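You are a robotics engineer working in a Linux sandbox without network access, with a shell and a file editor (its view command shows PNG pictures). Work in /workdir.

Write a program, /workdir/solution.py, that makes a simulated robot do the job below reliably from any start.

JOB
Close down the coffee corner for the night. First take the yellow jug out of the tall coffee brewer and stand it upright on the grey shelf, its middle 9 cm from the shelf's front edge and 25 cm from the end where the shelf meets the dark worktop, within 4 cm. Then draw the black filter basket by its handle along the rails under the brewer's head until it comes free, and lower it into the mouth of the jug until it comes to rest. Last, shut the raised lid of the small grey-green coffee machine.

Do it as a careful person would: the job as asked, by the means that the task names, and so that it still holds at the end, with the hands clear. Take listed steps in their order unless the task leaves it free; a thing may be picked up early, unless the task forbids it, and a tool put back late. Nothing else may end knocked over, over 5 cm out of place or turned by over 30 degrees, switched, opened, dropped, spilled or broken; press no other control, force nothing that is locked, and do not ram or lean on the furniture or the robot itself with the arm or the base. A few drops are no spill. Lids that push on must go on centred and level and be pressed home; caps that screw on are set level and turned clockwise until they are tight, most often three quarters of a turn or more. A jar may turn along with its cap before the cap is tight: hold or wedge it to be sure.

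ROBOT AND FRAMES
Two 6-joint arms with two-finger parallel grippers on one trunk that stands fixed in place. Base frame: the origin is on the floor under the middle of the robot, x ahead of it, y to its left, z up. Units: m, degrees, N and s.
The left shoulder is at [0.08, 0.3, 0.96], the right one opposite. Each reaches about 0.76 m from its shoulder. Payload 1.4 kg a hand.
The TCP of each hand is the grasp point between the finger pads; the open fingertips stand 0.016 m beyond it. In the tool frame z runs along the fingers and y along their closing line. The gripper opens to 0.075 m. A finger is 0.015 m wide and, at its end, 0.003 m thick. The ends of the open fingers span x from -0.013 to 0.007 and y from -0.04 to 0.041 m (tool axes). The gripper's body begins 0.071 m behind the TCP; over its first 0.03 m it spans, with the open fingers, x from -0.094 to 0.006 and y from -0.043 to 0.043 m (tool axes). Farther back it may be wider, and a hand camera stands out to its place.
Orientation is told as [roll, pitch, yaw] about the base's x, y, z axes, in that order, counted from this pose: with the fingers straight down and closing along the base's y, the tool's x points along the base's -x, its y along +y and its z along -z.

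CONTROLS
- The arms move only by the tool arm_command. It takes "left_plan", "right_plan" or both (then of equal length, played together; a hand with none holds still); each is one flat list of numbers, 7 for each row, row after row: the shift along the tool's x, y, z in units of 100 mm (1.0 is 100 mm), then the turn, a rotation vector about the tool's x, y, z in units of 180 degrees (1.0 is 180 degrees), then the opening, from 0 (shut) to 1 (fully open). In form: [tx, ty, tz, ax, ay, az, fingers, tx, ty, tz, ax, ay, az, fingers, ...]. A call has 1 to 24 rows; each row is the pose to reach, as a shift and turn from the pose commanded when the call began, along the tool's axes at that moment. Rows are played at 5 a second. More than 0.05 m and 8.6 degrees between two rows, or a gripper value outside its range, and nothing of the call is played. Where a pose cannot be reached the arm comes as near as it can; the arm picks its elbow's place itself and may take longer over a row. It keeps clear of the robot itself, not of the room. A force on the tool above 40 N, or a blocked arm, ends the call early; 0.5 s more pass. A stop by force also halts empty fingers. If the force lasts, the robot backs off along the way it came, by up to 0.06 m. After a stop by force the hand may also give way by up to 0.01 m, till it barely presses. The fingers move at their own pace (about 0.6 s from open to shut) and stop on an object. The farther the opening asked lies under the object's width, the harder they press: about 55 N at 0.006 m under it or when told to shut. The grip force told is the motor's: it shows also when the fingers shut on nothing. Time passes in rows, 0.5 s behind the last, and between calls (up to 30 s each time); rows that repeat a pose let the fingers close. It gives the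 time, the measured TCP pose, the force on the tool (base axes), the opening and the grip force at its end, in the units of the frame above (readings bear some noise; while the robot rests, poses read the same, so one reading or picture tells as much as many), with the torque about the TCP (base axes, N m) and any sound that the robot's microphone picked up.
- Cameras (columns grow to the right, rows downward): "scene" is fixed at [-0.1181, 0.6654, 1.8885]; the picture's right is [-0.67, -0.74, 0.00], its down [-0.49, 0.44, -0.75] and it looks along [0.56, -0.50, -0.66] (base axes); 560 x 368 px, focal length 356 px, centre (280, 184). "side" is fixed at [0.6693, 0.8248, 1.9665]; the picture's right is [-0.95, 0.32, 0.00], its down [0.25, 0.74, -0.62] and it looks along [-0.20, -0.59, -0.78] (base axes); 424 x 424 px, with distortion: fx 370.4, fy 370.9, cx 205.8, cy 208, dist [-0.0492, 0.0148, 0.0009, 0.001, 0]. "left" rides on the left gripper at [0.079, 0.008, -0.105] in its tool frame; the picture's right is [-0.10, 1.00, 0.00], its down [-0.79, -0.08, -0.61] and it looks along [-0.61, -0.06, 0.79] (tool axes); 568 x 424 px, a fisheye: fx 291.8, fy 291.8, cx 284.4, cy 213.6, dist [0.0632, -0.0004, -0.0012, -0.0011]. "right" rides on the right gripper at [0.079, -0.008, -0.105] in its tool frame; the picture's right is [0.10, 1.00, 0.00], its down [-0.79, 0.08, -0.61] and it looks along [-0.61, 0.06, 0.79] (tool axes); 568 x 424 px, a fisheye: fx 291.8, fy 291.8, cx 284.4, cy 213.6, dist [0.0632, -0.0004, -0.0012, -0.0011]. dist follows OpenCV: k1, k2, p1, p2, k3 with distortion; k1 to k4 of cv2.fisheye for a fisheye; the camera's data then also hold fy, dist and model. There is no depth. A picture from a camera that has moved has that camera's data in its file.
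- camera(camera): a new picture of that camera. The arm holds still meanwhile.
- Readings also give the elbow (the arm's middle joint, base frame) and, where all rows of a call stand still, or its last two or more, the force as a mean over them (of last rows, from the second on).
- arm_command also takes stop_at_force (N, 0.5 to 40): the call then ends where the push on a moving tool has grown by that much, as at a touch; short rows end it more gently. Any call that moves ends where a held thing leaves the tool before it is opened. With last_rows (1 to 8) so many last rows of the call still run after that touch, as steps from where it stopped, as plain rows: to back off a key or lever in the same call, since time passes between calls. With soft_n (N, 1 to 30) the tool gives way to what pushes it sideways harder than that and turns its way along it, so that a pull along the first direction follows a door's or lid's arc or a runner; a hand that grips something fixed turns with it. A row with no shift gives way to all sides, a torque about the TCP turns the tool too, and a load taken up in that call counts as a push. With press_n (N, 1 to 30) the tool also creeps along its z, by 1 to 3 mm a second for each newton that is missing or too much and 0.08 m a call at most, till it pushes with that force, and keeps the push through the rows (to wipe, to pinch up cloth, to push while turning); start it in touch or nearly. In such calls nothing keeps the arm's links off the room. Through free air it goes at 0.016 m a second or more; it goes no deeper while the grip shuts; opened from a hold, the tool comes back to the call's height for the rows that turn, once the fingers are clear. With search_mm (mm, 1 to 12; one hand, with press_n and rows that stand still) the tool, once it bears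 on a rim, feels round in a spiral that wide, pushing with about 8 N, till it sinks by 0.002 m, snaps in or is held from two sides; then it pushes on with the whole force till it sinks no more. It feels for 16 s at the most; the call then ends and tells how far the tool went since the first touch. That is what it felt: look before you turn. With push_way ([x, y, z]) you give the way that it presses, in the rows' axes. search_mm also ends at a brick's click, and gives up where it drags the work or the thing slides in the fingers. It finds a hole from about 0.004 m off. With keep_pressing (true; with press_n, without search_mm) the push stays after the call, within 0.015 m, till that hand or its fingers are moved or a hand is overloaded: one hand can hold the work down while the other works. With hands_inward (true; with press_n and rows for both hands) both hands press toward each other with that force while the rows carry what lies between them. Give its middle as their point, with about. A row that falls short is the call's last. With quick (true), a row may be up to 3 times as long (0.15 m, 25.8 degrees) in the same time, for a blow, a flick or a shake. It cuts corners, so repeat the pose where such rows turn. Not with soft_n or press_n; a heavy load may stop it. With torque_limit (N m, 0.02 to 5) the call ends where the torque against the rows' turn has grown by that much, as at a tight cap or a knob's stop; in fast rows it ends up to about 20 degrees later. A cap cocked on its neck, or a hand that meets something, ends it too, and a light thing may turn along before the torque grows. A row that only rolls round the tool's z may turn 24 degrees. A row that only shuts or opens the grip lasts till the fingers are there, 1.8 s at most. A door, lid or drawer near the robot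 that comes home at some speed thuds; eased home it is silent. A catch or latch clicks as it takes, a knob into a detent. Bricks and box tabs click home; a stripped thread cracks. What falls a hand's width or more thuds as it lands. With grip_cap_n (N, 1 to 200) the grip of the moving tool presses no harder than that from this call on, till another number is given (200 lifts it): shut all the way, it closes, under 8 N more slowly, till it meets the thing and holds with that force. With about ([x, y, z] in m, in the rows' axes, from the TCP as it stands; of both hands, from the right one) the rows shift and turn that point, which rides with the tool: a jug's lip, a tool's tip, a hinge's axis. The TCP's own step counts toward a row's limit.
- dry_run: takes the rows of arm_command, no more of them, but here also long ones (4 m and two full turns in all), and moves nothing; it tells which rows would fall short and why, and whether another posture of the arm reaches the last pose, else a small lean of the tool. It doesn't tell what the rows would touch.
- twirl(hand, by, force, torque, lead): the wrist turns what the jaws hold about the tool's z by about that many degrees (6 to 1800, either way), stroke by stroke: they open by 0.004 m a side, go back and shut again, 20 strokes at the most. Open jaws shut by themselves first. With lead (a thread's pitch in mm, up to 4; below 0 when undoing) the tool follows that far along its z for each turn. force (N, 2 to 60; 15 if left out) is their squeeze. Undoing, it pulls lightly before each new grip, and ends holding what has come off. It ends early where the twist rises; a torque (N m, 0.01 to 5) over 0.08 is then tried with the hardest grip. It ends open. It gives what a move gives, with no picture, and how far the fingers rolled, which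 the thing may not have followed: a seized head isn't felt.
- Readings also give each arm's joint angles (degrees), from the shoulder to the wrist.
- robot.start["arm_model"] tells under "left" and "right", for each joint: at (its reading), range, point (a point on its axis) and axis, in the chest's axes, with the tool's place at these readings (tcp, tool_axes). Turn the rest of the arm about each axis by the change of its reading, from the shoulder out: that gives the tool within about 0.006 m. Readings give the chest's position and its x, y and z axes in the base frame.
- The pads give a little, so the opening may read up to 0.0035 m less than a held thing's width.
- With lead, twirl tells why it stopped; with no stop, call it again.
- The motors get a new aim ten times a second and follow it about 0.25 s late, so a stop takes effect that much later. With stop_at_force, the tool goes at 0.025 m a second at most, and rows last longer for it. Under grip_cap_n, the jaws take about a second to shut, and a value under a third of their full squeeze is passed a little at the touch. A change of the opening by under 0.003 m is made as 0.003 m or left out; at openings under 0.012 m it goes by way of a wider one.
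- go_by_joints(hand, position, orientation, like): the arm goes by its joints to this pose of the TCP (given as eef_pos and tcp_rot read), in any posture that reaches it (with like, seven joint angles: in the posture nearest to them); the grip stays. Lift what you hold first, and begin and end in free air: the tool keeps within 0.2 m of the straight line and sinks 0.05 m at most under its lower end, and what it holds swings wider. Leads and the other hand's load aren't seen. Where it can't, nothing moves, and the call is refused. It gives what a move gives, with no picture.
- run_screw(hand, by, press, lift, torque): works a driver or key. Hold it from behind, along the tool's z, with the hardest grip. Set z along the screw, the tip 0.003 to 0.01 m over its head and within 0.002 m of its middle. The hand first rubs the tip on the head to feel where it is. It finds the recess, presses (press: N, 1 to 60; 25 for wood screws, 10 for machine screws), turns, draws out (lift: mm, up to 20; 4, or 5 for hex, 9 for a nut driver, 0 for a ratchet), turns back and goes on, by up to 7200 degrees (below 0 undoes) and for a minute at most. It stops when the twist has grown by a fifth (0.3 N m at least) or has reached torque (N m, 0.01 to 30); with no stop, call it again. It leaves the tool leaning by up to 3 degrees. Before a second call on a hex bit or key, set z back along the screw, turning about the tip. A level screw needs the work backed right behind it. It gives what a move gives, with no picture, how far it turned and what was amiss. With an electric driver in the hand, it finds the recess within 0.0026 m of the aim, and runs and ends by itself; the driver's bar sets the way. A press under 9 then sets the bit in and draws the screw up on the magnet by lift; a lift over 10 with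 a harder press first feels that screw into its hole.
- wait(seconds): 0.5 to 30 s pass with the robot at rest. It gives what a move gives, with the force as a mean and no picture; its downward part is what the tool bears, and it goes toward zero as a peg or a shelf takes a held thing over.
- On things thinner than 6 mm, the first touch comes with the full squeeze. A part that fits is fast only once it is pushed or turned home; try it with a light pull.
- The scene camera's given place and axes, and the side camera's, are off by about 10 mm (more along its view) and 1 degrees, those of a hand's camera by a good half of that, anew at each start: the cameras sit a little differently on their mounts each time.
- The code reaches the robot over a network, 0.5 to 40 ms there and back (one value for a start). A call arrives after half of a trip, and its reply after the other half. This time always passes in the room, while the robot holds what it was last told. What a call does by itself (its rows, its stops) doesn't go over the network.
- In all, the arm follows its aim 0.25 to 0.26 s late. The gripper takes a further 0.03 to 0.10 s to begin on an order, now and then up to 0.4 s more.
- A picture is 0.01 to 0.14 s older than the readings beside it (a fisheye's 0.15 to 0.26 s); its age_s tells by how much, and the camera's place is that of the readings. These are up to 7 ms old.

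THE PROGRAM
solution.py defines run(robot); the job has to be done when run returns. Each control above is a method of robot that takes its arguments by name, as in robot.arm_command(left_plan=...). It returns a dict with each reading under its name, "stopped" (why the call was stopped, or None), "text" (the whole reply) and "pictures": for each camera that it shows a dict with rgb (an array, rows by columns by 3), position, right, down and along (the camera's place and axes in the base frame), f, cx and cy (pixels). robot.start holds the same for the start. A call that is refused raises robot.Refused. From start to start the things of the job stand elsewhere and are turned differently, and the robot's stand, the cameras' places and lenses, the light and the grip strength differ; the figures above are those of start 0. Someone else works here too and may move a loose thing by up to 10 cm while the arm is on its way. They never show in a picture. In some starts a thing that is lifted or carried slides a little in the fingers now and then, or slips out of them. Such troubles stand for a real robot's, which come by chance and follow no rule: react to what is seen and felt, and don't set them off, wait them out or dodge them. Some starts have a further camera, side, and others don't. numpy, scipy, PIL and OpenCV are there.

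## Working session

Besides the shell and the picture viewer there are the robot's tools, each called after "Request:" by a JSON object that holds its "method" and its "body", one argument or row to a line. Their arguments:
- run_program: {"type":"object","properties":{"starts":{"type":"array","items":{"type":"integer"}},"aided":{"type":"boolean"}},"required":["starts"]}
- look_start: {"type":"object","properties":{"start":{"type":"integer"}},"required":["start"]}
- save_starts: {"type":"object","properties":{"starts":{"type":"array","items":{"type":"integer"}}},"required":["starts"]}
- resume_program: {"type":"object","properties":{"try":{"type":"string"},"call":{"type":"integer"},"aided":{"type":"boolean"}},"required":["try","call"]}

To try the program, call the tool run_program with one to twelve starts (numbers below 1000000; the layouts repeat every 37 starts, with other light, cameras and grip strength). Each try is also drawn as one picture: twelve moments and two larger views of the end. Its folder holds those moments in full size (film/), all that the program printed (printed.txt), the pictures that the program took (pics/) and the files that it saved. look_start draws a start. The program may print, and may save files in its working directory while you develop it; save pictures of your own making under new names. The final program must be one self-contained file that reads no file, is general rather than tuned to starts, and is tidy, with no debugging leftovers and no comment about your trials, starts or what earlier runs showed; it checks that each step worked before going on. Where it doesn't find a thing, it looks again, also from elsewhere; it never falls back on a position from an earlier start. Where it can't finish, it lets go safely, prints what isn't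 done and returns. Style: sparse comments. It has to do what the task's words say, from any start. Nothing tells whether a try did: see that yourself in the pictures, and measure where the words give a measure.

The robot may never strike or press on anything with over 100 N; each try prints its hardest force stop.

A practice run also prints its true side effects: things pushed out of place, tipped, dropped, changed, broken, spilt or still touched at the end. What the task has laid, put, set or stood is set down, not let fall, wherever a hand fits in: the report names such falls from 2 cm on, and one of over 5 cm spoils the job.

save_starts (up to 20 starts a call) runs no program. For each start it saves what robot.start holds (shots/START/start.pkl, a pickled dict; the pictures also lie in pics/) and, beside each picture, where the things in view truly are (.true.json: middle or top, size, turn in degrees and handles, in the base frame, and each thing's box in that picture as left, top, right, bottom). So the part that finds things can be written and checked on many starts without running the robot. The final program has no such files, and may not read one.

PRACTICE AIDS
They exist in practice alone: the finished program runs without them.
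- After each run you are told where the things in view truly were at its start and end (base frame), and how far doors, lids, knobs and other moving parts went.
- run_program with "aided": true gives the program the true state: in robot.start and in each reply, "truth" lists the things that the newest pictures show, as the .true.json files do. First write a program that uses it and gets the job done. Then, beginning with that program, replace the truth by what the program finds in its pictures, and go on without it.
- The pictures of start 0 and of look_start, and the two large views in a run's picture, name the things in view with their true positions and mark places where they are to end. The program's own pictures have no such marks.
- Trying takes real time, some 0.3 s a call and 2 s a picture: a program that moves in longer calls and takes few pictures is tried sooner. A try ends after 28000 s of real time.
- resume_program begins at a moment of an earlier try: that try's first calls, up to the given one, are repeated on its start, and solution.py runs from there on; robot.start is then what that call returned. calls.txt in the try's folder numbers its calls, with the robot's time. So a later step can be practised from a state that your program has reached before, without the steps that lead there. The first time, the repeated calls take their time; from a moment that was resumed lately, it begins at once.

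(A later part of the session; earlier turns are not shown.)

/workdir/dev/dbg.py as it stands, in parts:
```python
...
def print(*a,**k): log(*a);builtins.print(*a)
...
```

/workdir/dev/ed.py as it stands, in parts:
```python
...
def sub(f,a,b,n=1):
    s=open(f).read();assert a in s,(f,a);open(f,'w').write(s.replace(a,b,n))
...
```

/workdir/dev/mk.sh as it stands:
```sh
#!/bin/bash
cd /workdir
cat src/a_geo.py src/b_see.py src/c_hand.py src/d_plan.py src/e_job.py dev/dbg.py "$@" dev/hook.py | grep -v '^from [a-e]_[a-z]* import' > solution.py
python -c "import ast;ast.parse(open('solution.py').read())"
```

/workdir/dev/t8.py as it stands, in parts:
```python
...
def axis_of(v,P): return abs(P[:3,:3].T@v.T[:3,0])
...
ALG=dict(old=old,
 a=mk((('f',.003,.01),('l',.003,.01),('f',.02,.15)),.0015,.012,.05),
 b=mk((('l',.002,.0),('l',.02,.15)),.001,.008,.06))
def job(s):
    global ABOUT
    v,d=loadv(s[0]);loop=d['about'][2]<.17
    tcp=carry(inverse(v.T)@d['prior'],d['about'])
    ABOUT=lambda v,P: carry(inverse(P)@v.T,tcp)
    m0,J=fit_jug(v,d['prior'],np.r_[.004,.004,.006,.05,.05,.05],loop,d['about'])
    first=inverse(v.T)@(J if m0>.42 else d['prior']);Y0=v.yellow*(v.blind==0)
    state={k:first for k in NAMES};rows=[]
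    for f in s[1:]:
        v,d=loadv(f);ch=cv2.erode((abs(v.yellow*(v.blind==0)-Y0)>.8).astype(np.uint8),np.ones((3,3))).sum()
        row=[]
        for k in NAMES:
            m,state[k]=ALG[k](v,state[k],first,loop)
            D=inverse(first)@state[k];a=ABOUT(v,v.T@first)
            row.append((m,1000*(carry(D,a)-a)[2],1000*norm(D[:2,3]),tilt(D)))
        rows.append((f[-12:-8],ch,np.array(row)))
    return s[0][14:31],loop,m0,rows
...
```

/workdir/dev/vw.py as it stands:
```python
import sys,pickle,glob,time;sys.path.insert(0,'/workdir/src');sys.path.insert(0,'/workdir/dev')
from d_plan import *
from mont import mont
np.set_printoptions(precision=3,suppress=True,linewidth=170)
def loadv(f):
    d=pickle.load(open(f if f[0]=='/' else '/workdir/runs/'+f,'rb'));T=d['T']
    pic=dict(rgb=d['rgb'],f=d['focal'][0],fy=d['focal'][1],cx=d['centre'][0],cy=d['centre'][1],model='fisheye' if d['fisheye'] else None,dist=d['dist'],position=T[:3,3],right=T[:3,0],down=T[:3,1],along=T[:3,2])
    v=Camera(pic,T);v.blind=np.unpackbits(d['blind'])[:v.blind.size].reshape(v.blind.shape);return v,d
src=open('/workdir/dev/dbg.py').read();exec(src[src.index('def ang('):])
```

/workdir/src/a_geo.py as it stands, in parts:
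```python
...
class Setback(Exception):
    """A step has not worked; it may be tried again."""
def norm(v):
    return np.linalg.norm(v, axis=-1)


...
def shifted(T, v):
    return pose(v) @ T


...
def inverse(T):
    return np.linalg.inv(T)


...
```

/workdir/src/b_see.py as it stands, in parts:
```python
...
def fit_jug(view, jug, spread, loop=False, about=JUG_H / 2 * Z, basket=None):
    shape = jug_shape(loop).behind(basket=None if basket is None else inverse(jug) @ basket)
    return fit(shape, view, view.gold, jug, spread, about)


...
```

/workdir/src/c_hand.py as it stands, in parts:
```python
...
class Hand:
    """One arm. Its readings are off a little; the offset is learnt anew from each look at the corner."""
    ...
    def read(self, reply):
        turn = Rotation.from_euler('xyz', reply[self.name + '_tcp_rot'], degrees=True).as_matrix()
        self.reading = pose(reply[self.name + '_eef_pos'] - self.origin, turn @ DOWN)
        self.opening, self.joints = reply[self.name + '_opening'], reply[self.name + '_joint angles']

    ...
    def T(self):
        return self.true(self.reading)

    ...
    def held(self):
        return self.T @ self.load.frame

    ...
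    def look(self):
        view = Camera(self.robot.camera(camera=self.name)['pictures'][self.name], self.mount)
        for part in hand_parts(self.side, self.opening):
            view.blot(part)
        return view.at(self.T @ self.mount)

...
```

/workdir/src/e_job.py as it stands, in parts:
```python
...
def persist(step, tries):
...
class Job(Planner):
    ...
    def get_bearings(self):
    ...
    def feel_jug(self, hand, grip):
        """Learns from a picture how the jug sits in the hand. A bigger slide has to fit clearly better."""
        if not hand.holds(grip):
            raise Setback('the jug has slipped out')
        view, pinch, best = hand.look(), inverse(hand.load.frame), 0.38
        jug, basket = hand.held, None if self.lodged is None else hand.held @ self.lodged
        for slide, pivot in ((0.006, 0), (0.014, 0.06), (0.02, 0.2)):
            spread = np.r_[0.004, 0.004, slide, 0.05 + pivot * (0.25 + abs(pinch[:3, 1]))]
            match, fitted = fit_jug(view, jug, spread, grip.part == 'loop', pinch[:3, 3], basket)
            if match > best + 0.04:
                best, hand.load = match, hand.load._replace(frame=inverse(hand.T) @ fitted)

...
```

```bash
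cd /workdir/dev; python - <<'EOF'
s=open('t8.py').read()
s=s.replace("def job(s):","""def mk2(tiers):
    def f(v,last,first,loop):
        best=.38;res=last
        for src,lat,slide,ang,pivot in tiers:
            P=v.T@(KIN if src=='k' else last);a=ABOUT(v,P)
            m,J=fit_jug(v,P,np.r_[lat,lat,slide,ang+pivot*(.25+axis_of(v,P))],loop,a)
            if m>best+.04: best,res=m,inverse(v.T)@J
        return best,res
    return f
ALG['c']=mk2((('k',.004,.006,.05,0),('k',.004,.014,.05,.06),('k',.004,.02,.05,.2)))
ALG['d']=mk2((('k',.003,.006,.04,0),('l',.001,.003,.015,0),('k',.003,.02,.04,.15)))
def job(s):""").replace("global ABOUT\n","global ABOUT,KIN\n").replace("    m0,J=","    KIN=inverse(v.T)@d['prior']\n    m0,J=").replace("D=inverse(first)@state[k];a=ABOUT(v,v.T@first)","D=inverse(KIN)@state[k];a=ABOUT(v,v.T@KIN)")
open('t8.py','w').write(s)
EOF
time OMP_NUM_THREADS=1 OPENBLAS_NUM_THREADS=1 python t8.py old c d
```

```text
67
025_start111/v023 loop 0.72 ch 8305 0.74 s -2 l 4 t 3 | 0.64 s -2 l 3 t 2 | 0.55 s -2 l 3 t 1 || maxl [5. 6. 5.]
025_start112/v028 rim  0.87 ch 4580 0.82 s -0 l 9 t 1 | 0.81 s +1 l12 t 1 | 0.69 s +0 l11 t 1 || maxl [10. 12. 11.]
025_start112/v052 loop 0.53 ch 7890 0.67 s +1 l 5 t 2 | 0.70 s +1 l 4 t 1 | 0.68 s +1 l 5 t 2 || maxl [5. 5. 5.]
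025_start113/v027 rim  0.95 ch 10623 0.81 s -0 l21 t 6 | 0.78 s -1 l20 t 5 | 0.79 s +0 l22 t 6 || maxl [22. 21. 22.]
025_start113/v051 loop 0.47 ch 6827 0.63 s +2 l 5 t 0 | 0.63 s +2 l 5 t 1 | 0.63 s +2 l 5 t 1 || maxl [6. 7. 6.]
025_start114/v021 loop 0.43 ch 47972 0.71 s +0 l 2 t 3 | 0.64 s +0 l 2 t 3 | 0.55 s +1 l 2 t 4 || maxl [4. 4. 3.]
025_start115/v029 rim  0.69 ch 5405 0.92 s -1 l23 t 3 | 0.95 s -0 l25 t 4 | 0.82 s -0 l25 t 4 || maxl [23. 25. 25.]
025_start115/v055 loop 0.58 ch 2832 0.82 s -1 l18 t 4 | 0.79 s -1 l16 t 4 | 0.83 s -1 l18 t 4 || maxl [19. 17. 19.]
025_start116/v026 rim  0.80 ch 8859 0.66 s -3 l12 t 1 | 0.68 s -3 l11 t 2 | 0.61 s -1 l16 t 4 || maxl [12. 14. 16.]
025_start116/v052 loop 0.61 ch 15260 0.69 s-16 l13 t 3 | 0.67 s-16 l12 t 2 | 0.65 s-18 l20 t 7 || maxl [17. 18. 20.]
025_start117/v027 rim  0.89 ch 8778 0.89 s -0 l10 t 1 | 0.85 s -1 l 9 t 1 | 0.87 s -0 l10 t 1 || maxl [12. 13. 13.]
025_start117/v054 loop 0.49 ch 2846 0.66 s +1 l 3 t 0 | 0.67 s +0 l 3 t 0 | 0.71 s +1 l 5 t 2 || maxl [3. 4. 5.]
025_start118/v027 rim  0.95 ch 8986 0.86 s -0 l23 t 4 | 0.84 s -0 l23 t 4 | 0.84 s -0 l23 t 4 || maxl [23. 23. 23.]
025_start118/v073 loop 0.47 ch 5849 0.70 s +0 l 8 t 2 | 0.67 s -0 l 8 t 3 | 0.65 s -0 l 7 t 3 || maxl [8. 8. 7.]
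025_start118/v106 loop 0.72 ch 2323 0.63 s-13 l15 t 4 | 0.42 s-14 l 4 t 2 | 0.60 s-13 l15 t 4 || maxl [15. 15. 15.]
025_start119/v021 loop 0.31 ch 14946 0.66 s +3 l 4 t 1 | 0.66 s +3 l 4 t 1 | 0.65 s +3 l 4 t 1 || maxl [5. 5. 4.]
025_start119/v048 loop 0.66 ch 4994 0.76 s -0 l 6 t 0 | 0.77 s -0 l 6 t 1 | 0.77 s -0 l 6 t 0 || maxl [6. 6. 6.]
025_start120/v024 loop 0.77 ch 4249 0.72 s +1 l 5 t 1 | 0.71 s +1 l 5 t 1 | 0.69 s +1 l 5 t 0 || maxl [5. 5. 5.]
025_start121/v020 loop 0.49 ch 22998 0.71 s +2 l 4 t 3 | 0.63 s +2 l 3 t 2 | 0.57 s +2 l 1 t 2 || maxl [4. 6. 3.]
025_start122/v020 loop 0.71 ch 9224 0.63 s +5 l16 t 9 | 0.63 s +4 l16 t 9 | 0.62 s +5 l17 t 9 || maxl [17. 17. 17.]
031_start116/v025 rim  0.98 ch 10865 0.80 s -6 l11 t 2 | 0.71 s -5 l11 t 2 | 0.66 s -5 l10 t 2 || maxl [12. 12. 11.]
031_start116/v052 loop 0.49 ch 1546 0.52 s +6 l 3 t 4 | 0.38 s -1 l 4 t 1 | 0.38 s -1 l 5 t 1 || maxl [7. 6. 5.]
031_start118/v027 rim  0.94 ch 5917 0.80 s -0 l10 t 1 | 0.81 s -0 l10 t 1 | 0.78 s -1 l 9 t 1 || maxl [10. 11. 11.]
031_start118/v053 loop 0.64 ch 8710 0.70 s -3 l18 t 4 | 0.68 s -2 l18 t 4 | 0.69 s -3 l18 t 4 || maxl [18. 18. 18.]
031_start55/v023_ rim  0.70 ch 605 0.86 s +2 l 8 t 1 | 0.86 s +2 l 8 t 1 | 0.86 s +2 l 9 t 1 || maxl [8. 8. 9.]
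031_start55/v048_ loop 0.62 ch 640 0.83 s +1 l 9 t 2 | 0.81 s +1 l 7 t 1 | 0.79 s +1 l 7 t 1 || maxl [10. 10.  9.]
032_start123/v020 loop 0.83 ch 2407 0.92 s +5 l14 t 6 | 0.89 s +3 l13 t 6 | 0.90 s +3 l13 t 6 || maxl [14. 13. 13.]
032_start127/v023 loop 0.74 ch 10340 0.67 s +7 l30 t15 | 0.77 s -7 l28 t12 | 0.70 s-10 l28 t12 || maxl [30. 36. 36.]
032_start129/v023 rim  0.78 ch 3223 0.81 s +1 l13 t 3 | 0.79 s +1 l13 t 3 | 0.76 s +1 l14 t 3 || maxl [13. 13. 14.]
032_start129/v048 loop 0.60 ch 451 0.79 s +0 l 8 t 1 | 0.80 s +0 l 7 t 1 | 0.80 s +0 l 7 t 1 || maxl [10. 10. 10.]
032_start130/v024 loop 0.96 ch 3648 0.95 s +7 l 5 t 2 | 0.93 s +6 l 5 t 2 | 0.92 s +5 l 4 t 2 || maxl [6. 6. 6.]
032_start131/v024 loop 0.52 ch 8611 0.69 s +2 l11 t 4 | 0.62 s +0 l 4 t 1 | 0.66 s +2 l14 t 5 || maxl [13. 13. 16.]
032_start132/v020 loop 0.52 ch 10828 0.69 s +2 l 3 t 2 | 0.68 s +2 l 2 t 2 | 0.65 s +2 l 1 t 1 || maxl [3. 2. 2.]
032_start137/v028 rim  0.98 ch 10481 0.83 s +1 l20 t 5 | 0.85 s +0 l18 t 5 | 0.79 s +1 l21 t 6 || maxl [20. 21. 21.]
032_start137/v053 loop 0.54 ch 3177 0.70 s +2 l 6 t 1 | 0.71 s +2 l 6 t 1 | 0.71 s +2 l 6 t 1 || maxl [6. 6. 6.]
032_start140/v025 rim  0.90 ch 13355 0.87 s +2 l13 t 3 | 0.87 s +2 l14 t 3 | 0.87 s +2 l14 t 3 || maxl [13. 14. 14.]
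032_start140/v050 loop 0.71 ch 6510 0.62 s +1 l 8 t 3 | 0.61 s +1 l 7 t 3 | 0.60 s +1 l 7 t 3 || maxl [8. 7. 7.]
032_start140/v075 loop 0.69 ch 11547 0.58 s+10 l86 t32 | 0.38 s+13 l71 t25 | 0.38 s+20 l71 t32 || maxl [86. 71. 71.]
032_start141/v020 loop 0.45 ch 10286 0.77 s +6 l 1 t 1 | 0.77 s +6 l 1 t 1 | 0.77 s +6 l 1 t 1 || maxl [3. 3. 4.]
032_start143/v020 loop 0.78 ch 15093 0.80 s -2 l20 t15 | 0.76 s -2 l19 t15 | 0.80 s -2 l20 t15 || maxl [20. 19. 20.]
032_start144/v024 loop 0.94 ch 8124 0.75 s +2 l 3 t 1 | 0.73 s +1 l 3 t 1 | 0.73 s +1 l 3 t 1 || maxl [5. 5. 5.]
032_start148/v023 loop 0.70 ch 6300 0.72 s +2 l 3 t 1 | 0.71 s +1 l 2 t 1 | 0.71 s +1 l 2 t 1 || maxl [3. 3. 3.]
035_start140/v038 rim  0.95 ch 7230 0.88 s +4 l 8 t 1 | 0.90 s +4 l 7 t 1 | 0.90 s +5 l 7 t 1 || maxl [13. 13. 10.]
035_start140/v061 loop 0.68 ch 7120 0.65 s +0 l 9 t 3 | 0.59 s +1 l 6 t 2 | 0.57 s +1 l 5 t 2 || maxl [9. 6. 6.]
035_start140/v087 loop 0.73 ch 1149 0.71 s +8 l 7 t 2 | 0.71 s +8 l 7 t 2 | 0.73 s +8 l 7 t 2 || maxl [11. 13.  9.]
035_start152/v027 rim  0.98 ch 6216 0.82 s +1 l 7 t 1 | 0.80 s +0 l 7 t 1 | 0.78 s +1 l 8 t 1 || maxl [8. 8. 8.]
035_start152/v053 loop 0.54 ch 1721 0.77 s +2 l 6 t 0 | 0.65 s +2 l 6 t 1 | 0.64 s +2 l 6 t 0 || maxl [9. 9. 8.]
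035_start156/v021 loop 0.30 ch 21575 0.67 s +2 l 9 t 3 | 0.61 s +2 l 6 t 2 | 0.63 s +1 l 5 t 1 || maxl [9. 6. 5.]
035_start156/v047 loop 0.71 ch 4294 0.76 s +0 l 6 t 1 | 0.72 s +0 l 5 t 1 | 0.75 s +0 l 6 t 1 || maxl [8. 9. 9.]
035_start161/v020 loop 0.61 ch 14640 0.79 s +2 l 3 t 0 | 0.73 s +2 l 3 t 0 | 0.73 s +1 l 3 t 0 || maxl [4. 4. 8.]
035_start161/v044 loop 0.93 ch 1567 0.84 s +4 l 5 t 3 | 0.82 s +3 l 4 t 2 | 0.81 s +3 l 4 t 2 || maxl [7. 7. 6.]
035_start162/v021 loop 0.55 ch 16436 0.81 s +1 l 5 t 1 | 0.76 s +1 l 6 t 1 | 0.72 s +0 l 7 t 1 || maxl [ 7. 10.  7.]
035_start162/v046 loop 0.83 ch 2433 0.64 s +2 l 3 t 4 | 0.64 s +1 l 2 t 4 | 0.62 s +0 l 2 t 4 || maxl [5. 5. 5.]
035_start163/v020 loop 0.26 ch 61604 0.78 s -2 l14 t 5 | 0.79 s -2 l13 t 4 | 0.80 s -2 l14 t 4 || maxl [14. 13. 14.]
035_start163/v044 loop 0.77 ch 3331 0.66 s +2 l 9 t 7 | 0.67 s +3 l 8 t 7 | 0.65 s +1 l10 t 7 || maxl [ 9. 10. 10.]
035_start166/v025 rim  0.75 ch 20041 0.77 s -1 l57 t11 | 0.63 s +0 l62 t14 | 0.59 s -6 l42 t12 || maxl [59. 62. 58.]
035_start166/v051 loop 0.58 ch 7878 0.74 s +1 l11 t 3 | 0.75 s +1 l 7 t 2 | 0.75 s +1 l 7 t 2 || maxl [11.  7.  7.]
035_start166/v077 loop 0.65 ch 1251 0.93 s +2 l 4 t 1 | 0.93 s +2 l 4 t 1 | 0.93 s +2 l 4 t 1 || maxl [19. 10.  8.]
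035_start175/v027 rim  0.97 ch 7776 0.86 s +1 l18 t 6 | 0.86 s +0 l18 t 6 | 0.89 s +1 l19 t 6 || maxl [18. 18. 19.]
035_start175/v050 rim  0.93 ch 9759 0.91 s +3 l17 t 3 | 0.87 s +3 l17 t 3 | 0.86 s +2 l17 t 3 || maxl [17. 17. 17.]
035_start175/v075 loop 0.68 ch 2955 0.62 s -1 l14 t 4 | 0.62 s -1 l14 t 4 | 0.62 s +4 l15 t 6 || maxl [14. 14. 15.]
035_start176/v026 rim  0.97 ch 6973 0.93 s +1 l14 t 4 | 0.90 s +0 l12 t 3 | 0.91 s +1 l14 t 4 || maxl [14. 14. 14.]
035_start176/v051 loop 0.68 ch 8342 0.71 s +2 l 5 t 1 | 0.71 s +2 l 5 t 1 | 0.70 s +1 l 4 t 1 || maxl [13. 12. 13.]
035_start182/v029 rim  0.92 ch 6458 0.82 s +4 l 5 t 2 | 0.81 s +4 l 4 t 1 | 0.80 s +4 l 4 t 1 || maxl [8. 7. 7.]
035_start182/v059 rim  0.85 ch 7777 0.80 s -1 l 1 t 2 | 0.78 s -1 l 2 t 1 | 0.75 s -0 l 3 t 1 || maxl [3. 3. 8.]
035_start182/v086 loop 0.48 ch 2039 0.54 s-10 l15 t 0 | 0.51 s -2 l 8 t 1 | 0.49 s -2 l 7 t 1 || maxl [15. 14. 14.]
035_start182/v116 loop 0.59 ch 3 0.60 s +1 l 1 t 1 | 0.60 s +1 l 1 t 1 | 0.60 s +1 l 1 t 1 || maxl [1. 1. 1.]
real	4m34.455s
user	8m33.327s
sys	0m27.061s
```

```bash
cd /workdir/dev; cat ed.py; cat p5.py; python - <<'EOF'
from ed import *
sub(E,'''        view, pinch, best = hand.look(), inverse(hand.load.frame), 0.38
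        jug, basket = hand.held, None if self.lodged is None else hand.held @ self.lodged
''','''        view, pinch, best = hand.look(), grip.way[-1], 0.38
        jug = hand.T @ inverse(pinch)
        basket = None if self.lodged is None else jug @ self.lodged
''')
sub(E,'''"""Learns from a picture how the jug sits in the hand. A bigger slide has to fit clearly better."""''','''"""Learns from a picture how far the jug has slid in the hand. A bigger slide has to fit clearly better."""''')
EOF
grep -n -A12 'def feel_jug' ../src/e_job.py
```

```text
A,B,C,D,E=['/workdir/src/'+f for f in('a_geo.py','b_see.py','c_hand.py','d_plan.py','e_job.py')]
def sub(f,a,b,n=1):
    s=open(f).read();assert a in s,(f,a);open(f,'w').write(s.replace(a,b,n))
def cut(f,a,b,new):
    s=open(f).read();i=s.index(a);j=s.index(b,i) if b else len(s);open(f,'w').write(s[:i]+new+s[j:])
def _lb2(s,hand,grip,turn): raise Setback('TEST')
Job.lower_basket=_lb2
_p=persist
def persist(step,n): return _p(step,3 if n==8 else 1 if n==3 else n)
188:    def feel_jug(self, hand, grip):
189-        """Learns from a picture how far the jug has slid in the hand. A bigger slide has to fit clearly better."""
190-        if not hand.holds(grip):
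191-            raise Setback('the jug has slipped out')
192-        view, pinch, best = hand.look(), grip.way[-1], 0.38
193-        jug = hand.T @ inverse(pinch)
194-        basket = None if self.lodged is None else jug @ self.lodged
195-        for slide, pivot in ((0.006, 0), (0.014, 0.06), (0.02, 0.2)):
196-            spread = np.r_[0.004, 0.004, slide, 0.05 + pivot * (0.25 + abs(pinch[:3, 1]))]
197-            match, fitted = fit_jug(view, jug, spread, grip.part == 'loop', pinch[:3, 3], basket)
198-            if match > best + 0.04:
199-                best, hand.load = match, hand.load._replace(frame=inverse(hand.T) @ fitted)
200-
```

```bash
cd /workdir; cat > dev/p8.py <<'EOF'
_dj=Job.deliver_jug
def _dj2(s,hand,grip,frames):
    if norm(frames[0][:3,3]-frames[-1][:3,3])>.3 and not hasattr(s,'_done'):
        s._done=True
        depth=.1 if hand.name=='left' else .17
        frames=[shifted(f,-depth*Z*np.clip((f[1,3]+.62)/.1,0,1)) if f[0,3]<0.06 and f[1,3]>-.62 else f for f in frames]
        print('TEST lowered',depth)
    return _dj(s,hand,grip,frames)
Job.deliver_jug=_dj2
Job.move_basket=lambda s:(_ for _ in ()).throw(ValueError('TEST END'))
EOF
dev/mk.sh dev/p8.py
```

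```text
(no output)
```

Request:
{"method": "run_program", "body": {
  "starts": [152,161]
}}

```text
start 152: the program ran to its end; ended at 133 s after 72 calls; force stops 0; side effects: none; picture: runs/036_start152/film.png
truly, at the start (base frame, m): yellow coffee jug middle [0.556, -0.266, 1.023], turned 0.0 degrees; coffee shelf top [0.55, 0.2, 0.9], turned -90.0 degrees; mesh filter basket middle [0.524, -0.235, 1.273], turned -90.0 degrees; coffee pad machine lid middle [0.637, -0.018, 1.251], turned to 60.0 degrees (shut 0.0, open 95.0); filter coffee brewer cord middle [0.525, -0.353, 0.922]; filter coffee brewer plug middle [0.51, -0.375, 1.0], turned -180.0 degrees; steel airpot middle [0.684, 0.166, 1.052], turned -152.0 degrees; kitchen roll middle [0.765, 0.3, 1.027], turned -90.0 degrees; coffee pad machine brew button middle [0.516, -0.018, 1.1], slid to -0.0 (shut 0.0, open 0.004); coffee pad machine middle [0.647, -0.018, 1.035], turned -90.0 degrees
truly, at the end (base frame, m): yellow coffee jug middle [0.522, 0.327, 0.995], turned 77.0 degrees; coffee shelf top [0.55, 0.2, 0.9], turned -90.0 degrees; mesh filter basket middle [0.524, -0.235, 1.273], turned -90.0 degrees; coffee pad machine lid middle [0.637, -0.018, 1.251], turned to 60.0 degrees (shut 0.0, open 95.0); filter coffee brewer plug middle [0.51, -0.375, 1.0], turned -180.0 degrees; filter coffee brewer brew button middle [0.464, -0.297, 1.392], slid to -0.0 (shut 0.0, open 0.004); filter coffee brewer cord middle [0.525, -0.353, 0.922]; steel airpot lid middle [0.715, 0.163, 1.23], turned to -0.0 degrees (shut 0.0, open 105.0); coffee pad machine brew button middle [0.516, -0.018, 1.1], slid to -0.0 (shut 0.0, open 0.004); steel airpot pump button middle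 [0.715, 0.163, 1.288], slid to -0.0 (shut 0.0, open 0.032); steel airpot middle [0.684, 0.166, 1.052], turned -152.0 degrees
truly, parts that move: coffee pad machine lid turns from 0 (shut) to 95 (open) degrees: 60 at the start, 60 to 60 on the way, 60 at the end; coffee pad machine brew button slides from 0 (shut) to 4 (open) mm: -0 at the start, -0 to -0 on the way, -0 at the end; filter coffee brewer brew button slides from 0 (shut) to 4 (open) mm: -0 at the start, -0 to -0 on the way, -0 at the end; filter coffee brewer tank lid turns from 0 (shut) to 100 (open) degrees: -0 at the start, -0 to -0 on the way, -0 at the end; steel airpot lid turns from 0 (shut) to 105 (open) degrees: -0 at the start, -0 to -0 on the way, -0 at the end; steel airpot pump button slides from 0 (shut) to 32 (open) mm: -0 at the start, -0 to -0 on the way, -0 at the end; coffee drawers top drawer slides from 0 (shut) to 390 (open) mm: 0 at the start, 0 to 0 on the way, 0 at the end
SURVEY [ 0.089 -0.835] 2 
PLAN right rim az,dip [-18.5  20. ] roll 0.0 G [0.029 0.055 0.184] -> yaw 75
SURVEY [ 0.061 -0.801] 78 
PLAN left loop az,dip [-12.   0.] roll 0.0 G [ 0.109 -0.006  0.125] -> yaw 78
TEST lowered 0.1
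SURVEY [ 0.077 -0.269] 78 
ne 1638, in run
    try: (globals().get('test') or _run)(SPY)
         ~~~~~~~~~~~~~~~~~~~~~~~~~~~~~~~^^^^^
  File "solution.py", line 1524, in run
    persist(job.place_jug_and_basket, 8)
    ~~~~~~~^^^^^^^^^^^^^^^^^^^^^^^^^^^^^
  File "solution.py", line 1060, in persist
    return step()
  File "solution.py", line 1463, in place_jug_and_basket
    self.move_basket()
    ~~~~~~~~~~~~~~~~^^
  File "solution.py", line 1591, in g
    try: r=f(s,*a,**k)
           ~^^^^^^^^^^
  File "solution.py", line 1591, in g
    try: r=f(s,*a,**k)
           ~^^^^^^^^^^
  File "solution.py", line 1583, in <lambda>
    Job.move_basket=lambda s:(_ for _ in ()).throw(ValueError('TEST END'))
                             ~~~~~~~~~~~~~~~~~~~~~^^^^^^^^^^^^^^^^^^^^^^^^
  File "solution.py", line 1583, in <genexpr>
    Job.move_basket=lambda s:(_ for _ in ()).throw(ValueError('TEST END'))
ValueError: TEST END

start 161: the program ran to its end; ended at 119 s after 67 calls; force stops 0; side effects: none; picture: runs/036_start161/film.png
truly, at the start (base frame, m): yellow coffee jug middle [0.567, -0.248, 1.023], turned -90.0 degrees; coffee shelf top [0.55, 0.2, 0.9], turned -90.0 degrees; mesh filter basket middle [0.524, -0.235, 1.273], turned -90.0 degrees; coffee pad machine lid middle [0.637, -0.018, 1.251], turned to 60.0 degrees (shut 0.0, open 95.0); filter coffee brewer cord middle [0.525, -0.353, 0.922]; filter coffee brewer plug middle [0.51, -0.375, 1.0], turned -180.0 degrees; steel airpot middle [0.684, 0.166, 1.052], turned -152.0 degrees; kitchen roll middle [0.765, 0.3, 1.027], turned -90.0 degrees; coffee pad machine brew button middle [0.516, -0.018, 1.1], slid to -0.0 (shut 0.0, open 0.004); coffee pad machine middle [0.647, -0.018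, 1.035], turned -90.0 degrees
truly, at the end (base frame, m): yellow coffee jug middle [0.514, 0.311, 0.995], turned -133.0 degrees; coffee shelf top [0.55, 0.2, 0.9], turned -90.0 degrees; mesh filter basket middle [0.524, -0.235, 1.273], turned -90.0 degrees; coffee pad machine lid middle [0.637, -0.018, 1.251], turned to 60.0 degrees (shut 0.0, open 95.0); filter coffee brewer plug middle [0.51, -0.375, 1.0], turned -180.0 degrees; filter coffee brewer brew button middle [0.464, -0.297, 1.392], slid to -0.0 (shut 0.0, open 0.004); filter coffee brewer cord middle [0.525, -0.353, 0.922]; steel airpot middle [0.684, 0.166, 1.052], turned -152.0 degrees; kitchen roll middle [0.765, 0.3, 1.027], turned -90.0 degrees
truly, parts that move: coffee pad machine lid turns from 0 (shut) to 95 (open) degrees: 60 at the start, 60 to 60 on the way, 60 at the end; coffee pad machine brew button slides from 0 (shut) to 4 (open) mm: -0 at the start, -0 to -0 on the way, -0 at the end; steel airpot lid turns from 0 (shut) to 105 (open) degrees: -0 at the start, -0 to -0 on the way, -0 at the end; filter coffee brewer brew button slides from 0 (shut) to 4 (open) mm: -0 at the start, -0 to -0 on the way, -0 at the end; filter coffee brewer tank lid turns from 0 (shut) to 100 (open) degrees: -0 at the start, -0 to -0 on the way, -0 at the end; steel airpot pump button slides from 0 (shut) to 32 (open) mm: -0 at the start, -0 to -0 on the way, -0 at the end
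SURVEY [ 0.126 -0.791] -90 
PLAN right loop az,dip [ 0. 10.] roll 0.0 G [0.109 0.006 0.124] -> yaw -137
SURVEY [ 0.076 -0.803] -136 
PLAN left loop az,dip [-36.5   0. ] roll 0.0 G [0.108 0.006 0.125] -> yaw -136
TEST lowered 0.1
SURVEY [ 0.093 -0.24 ] -134 
ne 1638, in run
    try: (globals().get('test') or _run)(SPY)
         ~~~~~~~~~~~~~~~~~~~~~~~~~~~~~~~^^^^^
  File "solution.py", line 1524, in run
    persist(job.place_jug_and_basket, 8)
    ~~~~~~~^^^^^^^^^^^^^^^^^^^^^^^^^^^^^
  File "solution.py", line 1060, in persist
    return step()
  File "solution.py", line 1463, in place_jug_and_basket
    self.move_basket()
    ~~~~~~~~~~~~~~~~^^
  File "solution.py", line 1591, in g
    try: r=f(s,*a,**k)
           ~^^^^^^^^^^
  File "solution.py", line 1591, in g
    try: r=f(s,*a,**k)
           ~^^^^^^^^^^
  File "solution.py", line 1583, in <lambda>
    Job.move_basket=lambda s:(_ for _ in ()).throw(ValueError('TEST END'))
                             ~~~~~~~~~~~~~~~~~~~~~^^^^^^^^^^^^^^^^^^^^^^^^
  File "solution.py", line 1583, in <genexpr>
    Job.move_basket=lambda s:(_ for _ in ()).throw(ValueError('TEST END'))
ValueError: TEST END
```

```bash
cd /workdir; for s in 152 161; do sed -n '/^TEST/,/^-- let_go/p' runs/036_start$s/log.txt | cut -c1-170 | awk '/fit jug/{n++; if(n%3!=0) next} {print}'; done
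```

```text
TEST lowered 0.1
54   fit jug 0.56 [ 0.06  -0.797  0.031] yaw 80.9 tilt 2.0 toward -51 | was [ 0.057 -0.801  0.029] | 
55 err [ -0.4  -1.4 -16.5] 4.1 left p [-0.015 -0.623  0.183] az,dip [-12.8   1.6] lag [  0.3  -0.5 -39.2] F [3.7, -5.5, -2.6] open 0.0156 51.8
56   fit jug 0.72 [-0.04  -0.722  0.058] yaw 78.2 tilt 2.2 toward -103 | was [-0.048 -0.723  0.055] | 
57 err [ -1.1   2.4 -15.8] 4.1 left p [-0.015 -0.479  0.159] az,dip [-12.4   5.1] lag [ -1.5   4.5 -36.3] F [2.9, -3.5, -1.3] open 0.0156 52.6
58   fit jug 0.65 [-0.049 -0.576  0.034] yaw 78.9 tilt 5.7 toward -39 | was [-0.055 -0.578  0.032] | 
59 err [-0.6 -1.2  5.6] 1.2 left p [ 0.011 -0.347  0.118] az,dip [-13.4  -0.7] lag [ -3.1   0.6 -11.7] F [-3.8, -1.3, -0.1] open 0.0156 51.6
60   fit jug 0.75 [-0.011 -0.455  0.001] yaw 77.1 tilt 2.9 toward 129 | was [-0.019 -0.455 -0.004] | 
61 err [ 1.1 -3.5 20.8] 3.4 left p [ 0.075 -0.229  0.118] az,dip [-13.3  -1.7] lag [-1.3 -2.7  5.9] F [-3.7, -1.2, 2.5] open 0.0156 52.0
62   fit jug 0.75 [ 0.054 -0.335 -0.003] yaw 76.9 tilt 2.8 toward 158 | was [ 0.048 -0.336 -0.006] | 
63 err [-1.5  0.5 -1.7] 1.9 left p [ 0.11  -0.158  0.134] az,dip [-12.1   2.3] lag [ -2.5   1.5 -17.5] F [0.7, 0.4, -0.1] open 0.0156 51.7
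64   fit jug 0.75 [ 0.081 -0.264  0.016] yaw 77.7 tilt 2.3 toward 24 | was [ 0.076 -0.265  0.013] | 
-- set_down t 118.1
65 err [-1.4  0.3 -0.7] 1.8 left p [ 0.11  -0.158  0.12 ] az,dip [-11.6   1.9] lag [ -2.7   1.  -16.3] F [-0.1, 0.7, 0.0] open 0.0156 52.1
66 err [-1.3  0.9 -3.4] 1.0 left p [ 0.11  -0.158  0.117] az,dip [-11.7   1.4] lag [-1.3  0.9 -3.4] F [-0.9, -0.3, 1.3] open 0.0156 51.7
-- let_go t 121.9
TEST lowered 0.1
49   fit jug 0.77 [ 0.076 -0.795  0.04 ] yaw -134.6 tilt 2.5 toward -82 | was [ 0.07  -0.793  0.033] | 
50 err [ -1.7  -2.7 -13.1] 2.9 left p [-0.116 -0.836  0.186] az,dip [-36.1   4.3] lag [ -2.4  -5.8 -35.3] F [1.1, -4.6, -2.4] open 0.0147 58.0
51   fit jug 0.71 [-0.043 -0.751  0.067] yaw -137.0 tilt 3.4 toward -78 | was [-0.049 -0.75   0.062] | 
52 err [  0.2   0.1 -12.5] 3.3 left p [-0.115 -0.664  0.164] az,dip [-36.    4.7] lag [ -1.2  -0.6 -30.3] F [1.7, -4.4, -1.4] open 0.0147 57.7
53   fit jug 0.75 [-0.042 -0.579  0.047] yaw -136.9 tilt 3.5 toward -72 | was [-0.048 -0.577  0.04 ] | 
54 err [ 0.6 -2.3  5.6] 0.6 left p [-0.087 -0.531  0.119] az,dip [-35.8   1.4] lag [ -2.6  -1.5 -11.9] F [0.8, -2.8, -1.2] open 0.0147 58.2
55   fit jug 0.68 [-0.009 -0.454 -0.001] yaw -137.0 tilt 1.4 toward 152 | was [-0.017 -0.451 -0.008] | 
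56 err [ 1.4 -2.6 17.8] 3.1 left p [-0.023 -0.412  0.115] az,dip [-35.6   0.1] lag [-3.4 -3.1 -0.7] F [-3.1, -1.3, 1.9] open 0.0147 58.3
57   fit jug 0.68 [ 0.058 -0.333 -0.002] yaw -136.6 tilt 3.0 toward 175 | was [ 0.051 -0.331 -0.009] | 
58 err [-3.7 -0.5 -7.1] 3.2 left p [ 0.021 -0.321  0.13 ] az,dip [-35.7   4.6] lag [ -7.1  -1.9 -25.9] F [-0.2, -0.3, 0.4] open 0.0147 58.1
59   fit jug 0.75 [ 0.089 -0.243  0.006] yaw -136.4 tilt 3.3 toward 14 | was [ 0.082 -0.241 -0.002] | 
-- set_down t 105.4
60 err [ 0.1 -0.   1.1] 1.4 left p [ 0.025 -0.32   0.122] az,dip [-35.8   3.6] lag [ -3.9  -1.6 -17.3] F [0.5, -0.5, 0.9] open 0.0147 58.0
61 err [-1.2 -0.4 -1.6] 0.7 left p [ 0.023 -0.32   0.119] az,dip [-35.6   3. ] lag [-1.2 -0.4 -1.6] F [-1.6, -0.4, 0.1] open 0.0147 57.9
-- let_go t 109.5
```

```bash
cd /workdir; cat > dev/p8.py <<'EOF'
_dj=Job.deliver_jug;_cf=Hand.confirm;TODO=[2,1];N=[0]
def _dj2(s,hand,grip,frames):
    if norm(frames[0][:3,3]-frames[-1][:3,3])>.3 and TODO: N[0]=TODO.pop(0)
    return _dj(s,hand,grip,frames)
def _cf2(h,T):
    if N[0] and h.load and h.held[1,3]>-.5:
        N[0]-=1;print('TEST halt at',h.held[:3,3]);raise Setback('TEST')
    _cf(h,T)
Job.deliver_jug=_dj2;Hand.confirm=_cf2
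def _end(s): raise SystemExit
def test(robot):
    job=Job(robot);job.get_bearings()
    job.move_basket=lambda:(_ for _ in ()).throw(KeyError())
    try: persist(job.place_jug_and_basket,8)
    except KeyError: print('TEST END')
EOF
dev/mk.sh dev/p8.py
```

```text
(no output)
```

Request:
{"method": "run_program", "body": {
  "starts": [152,162]
}}

```text
start 152: the program ran to its end; ended at 16 s after 8 calls; force stops 0; side effects: none; picture: runs/037_start152/film.png
truly, at the start (base frame, m): yellow coffee jug middle [0.556, -0.266, 1.023], turned 0.0 degrees; coffee shelf top [0.55, 0.2, 0.9], turned -90.0 degrees; mesh filter basket middle [0.524, -0.235, 1.273], turned -90.0 degrees; coffee pad machine lid middle [0.637, -0.018, 1.251], turned to 60.0 degrees (shut 0.0, open 95.0); filter coffee brewer cord middle [0.525, -0.353, 0.922]; filter coffee brewer plug middle [0.51, -0.375, 1.0], turned -180.0 degrees; steel airpot middle [0.684, 0.166, 1.052], turned -152.0 degrees; kitchen roll middle [0.765, 0.3, 1.027], turned -90.0 degrees; coffee pad machine brew button middle [0.516, -0.018, 1.1], slid to -0.0 (shut 0.0, open 0.004); coffee pad machine middle [0.647, -0.018, 1.035], turned -90.0 degrees
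truly, at the end (base frame, m): yellow coffee jug middle [0.556, -0.266, 1.023], turned 0.0 degrees; coffee shelf top [0.55, 0.2, 0.9], turned -90.0 degrees; mesh filter basket middle [0.524, -0.235, 1.273], turned -90.0 degrees; coffee pad machine lid middle [0.637, -0.018, 1.251], turned to 60.0 degrees (shut 0.0, open 95.0); filter coffee brewer plug middle [0.51, -0.375, 1.0], turned -180.0 degrees; filter coffee brewer brew button middle [0.464, -0.297, 1.392], slid to -0.0 (shut 0.0, open 0.004); filter coffee brewer cord middle [0.525, -0.353, 0.922]
truly, parts that move: coffee pad machine lid turns from 0 (shut) to 95 (open) degrees: 60 at the start, 60 to 60 on the way, 60 at the end; coffee pad machine brew button slides from 0 (shut) to 4 (open) mm: -0 at the start, -0 to -0 on the way, -0 at the end; filter coffee brewer brew button slides from 0 (shut) to 4 (open) mm: -0 at the start, -0 to -0 on the way, -0 at the end; filter coffee brewer tank lid turns from 0 (shut) to 100 (open) degrees: -0 at the start, -0 to -0 on the way, -0 at the end
e_jug_and_basket,8)
         ~~~~~~~^^^^^^^^^^^^^^^^^^^^^^^^^^^^
  File "solution.py", line 1060, in persist
    return step()
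  File "solution.py", line 1459, in place_jug_and_basket
    self.survey()
    ~~~~~~~~~~~^^
  File "solution.py", line 1595, in g
    if before: before(s,*a,**k)
               ~~~~~~^^^^^^^^^^
  File "solution.py", line 1632, in _save
    pickle.dump([[{k:(tuple(v) if isinstance(v,Load) else v) for k,v in vars(h).items()} for h in j.hands],{k:v for k,v in vars(j).items() if k not in('hands','busy','robot')},j.busy and j.busy.name],open(f'state{SPY.n:03d}.pkl','wb'))
    ~~~~~~~~~~~^^^^^^^^^^^^^^^^^^^^^^^^^^^^^^^^^^^^^^^^^^^^^^^^^^^^^^^^^^^^^^^^^^^^^^^^^^^^^^^^^^^^^^^^^^^^^^^^^^^^^^^^^^^^^^^^^^^^^^^^^^^^^^^^^^^^^^^^^^^^^^^^^^^^^^^^^^^^^^^^^^^^^^^^^^^^^^^^^^^^^^^^^^^^^^^^^^^^^^^^^^^^^^^^^^^^^^^^^^^^
AttributeError: Can't get local object 'test.<locals>.<lambda>'

start 162: the program ran to its end; ended at 16 s after 8 calls; force stops 0; side effects: none; picture: runs/037_start162/film.png
truly, at the start (base frame, m): yellow coffee jug middle [0.556, -0.247, 1.023], turned -91.0 degrees; coffee shelf top [0.55, 0.2, 0.9], turned -90.0 degrees; mesh filter basket middle [0.524, -0.235, 1.273], turned -90.0 degrees; coffee pad machine lid middle [0.637, -0.018, 1.251], turned to 60.0 degrees (shut 0.0, open 95.0); filter coffee brewer cord middle [0.525, -0.353, 0.922]; filter coffee brewer plug middle [0.51, -0.375, 1.0], turned -180.0 degrees; steel airpot middle [0.684, 0.166, 1.052], turned -152.0 degrees; kitchen roll middle [0.765, 0.3, 1.027], turned -90.0 degrees; coffee pad machine brew button middle [0.516, -0.018, 1.1], slid to -0.0 (shut 0.0, open 0.004); coffee pad machine middle [0.647, -0.018, 1.035], turned -90.0 degrees
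truly, at the end (base frame, m): yellow coffee jug middle [0.556, -0.247, 1.023], turned -91.0 degrees; coffee shelf top [0.55, 0.2, 0.9], turned -90.0 degrees; mesh filter basket middle [0.524, -0.235, 1.273], turned -90.0 degrees; coffee pad machine lid middle [0.637, -0.018, 1.251], turned to 60.0 degrees (shut 0.0, open 95.0); filter coffee brewer plug middle [0.51, -0.375, 1.0], turned -180.0 degrees; filter coffee brewer brew button middle [0.464, -0.297, 1.392], slid to -0.0 (shut 0.0, open 0.004); filter coffee brewer cord middle [0.525, -0.353, 0.922]
truly, parts that move: coffee pad machine lid turns from 0 (shut) to 95 (open) degrees: 60 at the start, 60 to 60 on the way, 60 at the end; coffee pad machine brew button slides from 0 (shut) to 4 (open) mm: -0 at the start, -0 to -0 on the way, -0 at the end; steel airpot lid turns from 0 (shut) to 105 (open) degrees: -0 at the start, -0 to -0 on the way, -0 at the end; filter coffee brewer tank lid turns from 0 (shut) to 100 (open) degrees: -0 at the start, -0 to -0 on the way, -0 at the end; filter coffee brewer brew button slides from 0 (shut) to 4 (open) mm: -0 at the start, -0 to -0 on the way, -0 at the end
e_jug_and_basket,8)
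         ~~~~~~~^^^^^^^^^^^^^^^^^^^^^^^^^^^^
  File "solution.py", line 1060, in persist
    return step()
  File "solution.py", line 1459, in place_jug_and_basket
    self.survey()
    ~~~~~~~~~~~^^
  File "solution.py", line 1595, in g
    if before: before(s,*a,**k)
               ~~~~~~^^^^^^^^^^
  File "solution.py", line 1632, in _save
    pickle.dump([[{k:(tuple(v) if isinstance(v,Load) else v) for k,v in vars(h).items()} for h in j.hands],{k:v for k,v in vars(j).items() if k not in('hands','busy','robot')},j.busy and j.busy.name],open(f'state{SPY.n:03d}.pkl','wb'))
    ~~~~~~~~~~~^^^^^^^^^^^^^^^^^^^^^^^^^^^^^^^^^^^^^^^^^^^^^^^^^^^^^^^^^^^^^^^^^^^^^^^^^^^^^^^^^^^^^^^^^^^^^^^^^^^^^^^^^^^^^^^^^^^^^^^^^^^^^^^^^^^^^^^^^^^^^^^^^^^^^^^^^^^^^^^^^^^^^^^^^^^^^^^^^^^^^^^^^^^^^^^^^^^^^^^^^^^^^^^^^^^^^^^^^^^^
AttributeError: Can't get local object 'test.<locals>.<lambda>'
```

```bash
cd /workdir; sed -i 's/    job.move_basket=lambda:/    Job.move_basket=lambda s:/' dev/p8.py; dev/mk.sh dev/p8.py
```

```text
(no output)
```

Request:
{"method": "run_program", "body": {
  "starts": [152,162]
}}

```text
start 152: the program ran to its end; ended at 207 s after 112 calls; force stops 0; side effects: none; picture: runs/038_start152/film.png
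truly, at the start (base frame, m): yellow coffee jug middle [0.556, -0.266, 1.023], turned 0.0 degrees; coffee shelf top [0.55, 0.2, 0.9], turned -90.0 degrees; mesh filter basket middle [0.524, -0.235, 1.273], turned -90.0 degrees; coffee pad machine lid middle [0.637, -0.018, 1.251], turned to 60.0 degrees (shut 0.0, open 95.0); filter coffee brewer cord middle [0.525, -0.353, 0.922]; filter coffee brewer plug middle [0.51, -0.375, 1.0], turned -180.0 degrees; steel airpot middle [0.684, 0.166, 1.052], turned -152.0 degrees; kitchen roll middle [0.765, 0.3, 1.027], turned -90.0 degrees; coffee pad machine brew button middle [0.516, -0.018, 1.1], slid to -0.0 (shut 0.0, open 0.004); coffee pad machine middle [0.647, -0.018, 1.035], turned -90.0 degrees
truly, at the end (base frame, m): yellow coffee jug middle [0.525, 0.328, 0.995], turned 58.0 degrees; coffee shelf top [0.55, 0.2, 0.9], turned -90.0 degrees; mesh filter basket middle [0.524, -0.235, 1.273], turned -90.0 degrees; coffee pad machine lid middle [0.637, -0.018, 1.251], turned to 60.0 degrees (shut 0.0, open 95.0); filter coffee brewer plug middle [0.51, -0.375, 1.0], turned -180.0 degrees; filter coffee brewer brew button middle [0.464, -0.297, 1.392], slid to -0.0 (shut 0.0, open 0.004); filter coffee brewer cord middle [0.525, -0.353, 0.922]; steel airpot lid middle [0.715, 0.163, 1.23], turned to -0.0 degrees (shut 0.0, open 105.0); coffee pad machine brew button middle [0.516, -0.018, 1.1], slid to -0.0 (shut 0.0, open 0.004); steel airpot middle [0.684, 0.166, 1.052], turned -152.0 degrees; steel airpot pump button middle [0.715, 0.163, 1.288], slid to -0.0 (shut 0.0, open 0.032)
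truly, parts that move: coffee pad machine lid turns from 0 (shut) to 95 (open) degrees: 60 at the start, 60 to 60 on the way, 60 at the end; coffee pad machine brew button slides from 0 (shut) to 4 (open) mm: -0 at the start, -0 to -0 on the way, -0 at the end; filter coffee brewer brew button slides from 0 (shut) to 4 (open) mm: -0 at the start, -0 to -0 on the way, -0 at the end; filter coffee brewer tank lid turns from 0 (shut) to 100 (open) degrees: -0 at the start, -0 to -0 on the way, -0 at the end; steel airpot lid turns from 0 (shut) to 105 (open) degrees: -0 at the start, -0 to -0 on the way, -0 at the end; steel airpot pump button slides from 0 (shut) to 32 (open) mm: -0 at the start, -0 to -0 on the way, -0 at the end; coffee drawers top drawer slides from 0 (shut) to 390 (open) mm: 0 at the start, 0 to 0 on the way, 0 at the end
SURVEY [ 0.089 -0.835] 2 
PLAN right rim az,dip [-18.5  20. ] roll 0.0 G [0.029 0.055 0.184] -> yaw 75
SURVEY [ 0.061 -0.801] 75 
PLAN left loop az,dip [-5.  0.] roll 0.0 G [ 0.11  -0.006  0.125] -> yaw 75
TEST halt at [-0.024 -0.447  0.079]
TEST halt at [ 0.003 -0.4    0.134]
SURVEY [ 0.052 -0.799] 69 
PLAN left loop az,dip [-11.   0.] roll 0.0 G [ 0.11  -0.006  0.125] -> yaw 69
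TEST halt at [-0.025 -0.449  0.079]
SURVEY [ 0.072 -0.265] 58 
TEST END

start 162: the program ran to its end; ended at 179 s after 100 calls; force stops 0; side effects: none; picture: runs/038_start162/film.png
truly, at the start (base frame, m): yellow coffee jug middle [0.556, -0.247, 1.023], turned -91.0 degrees; coffee shelf top [0.55, 0.2, 0.9], turned -90.0 degrees; mesh filter basket middle [0.524, -0.235, 1.273], turned -90.0 degrees; coffee pad machine lid middle [0.637, -0.018, 1.251], turned to 60.0 degrees (shut 0.0, open 95.0); filter coffee brewer cord middle [0.525, -0.353, 0.922]; filter coffee brewer plug middle [0.51, -0.375, 1.0], turned -180.0 degrees; steel airpot middle [0.684, 0.166, 1.052], turned -152.0 degrees; kitchen roll middle [0.765, 0.3, 1.027], turned -90.0 degrees; coffee pad machine brew button middle [0.516, -0.018, 1.1], slid to -0.0 (shut 0.0, open 0.004); coffee pad machine middle [0.647, -0.018, 1.035], turned -90.0 degrees
truly, at the end (base frame, m): yellow coffee jug middle [0.533, 0.294, 0.995], turned -100.0 degrees; coffee shelf top [0.55, 0.2, 0.9], turned -90.0 degrees; mesh filter basket middle [0.524, -0.235, 1.273], turned -90.0 degrees; coffee pad machine lid middle [0.637, -0.018, 1.251], turned to 60.0 degrees (shut 0.0, open 95.0); filter coffee brewer plug middle [0.51, -0.375, 1.0], turned -180.0 degrees; filter coffee brewer brew button middle [0.464, -0.297, 1.392], slid to -0.0 (shut 0.0, open 0.004); filter coffee brewer cord middle [0.525, -0.353, 0.922]; steel airpot lid middle [0.715, 0.163, 1.23], turned to -0.0 degrees (shut 0.0, open 105.0)
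truly, parts that move: coffee pad machine lid turns from 0 (shut) to 95 (open) degrees: 60 at the start, 60 to 60 on the way, 60 at the end; coffee pad machine brew button slides from 0 (shut) to 4 (open) mm: -0 at the start, -0 to -0 on the way, -0 at the end; steel airpot lid turns from 0 (shut) to 105 (open) degrees: -0 at the start, -0 to -0 on the way, -0 at the end; filter coffee brewer tank lid turns from 0 (shut) to 100 (open) degrees: -0 at the start, -0 to -0 on the way, -0 at the end; filter coffee brewer brew button slides from 0 (shut) to 4 (open) mm: -0 at the start, -0 to -0 on the way, -0 at the end; steel airpot pump button slides from 0 (shut) to 32 (open) mm: -0 at the start, -0 to -0 on the way, -0 at the end
SURVEY [ 0.115 -0.79 ] -92 
PLAN right loop az,dip [-1.5 10. ] roll 0.0 G [0.109 0.006 0.124] -> yaw -132
SURVEY [ 0.063 -0.799] -117 
PLAN right loop az,dip [13. 10.] roll 0.0 G [0.105 0.005 0.124] -> yaw -97
TEST halt at [-0.022 -0.464  0.068]
TEST halt at [-0.008 -0.438  0.13 ]
SURVEY [ 0.064 -0.797] -117 
PLAN right loop az,dip [13. 10.] roll 0.0 G [0.105 0.005 0.124] -> yaw -97
TEST halt at [-0.023 -0.463  0.069]
SURVEY [ 0.097 -0.251] -101 
TEST END
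```

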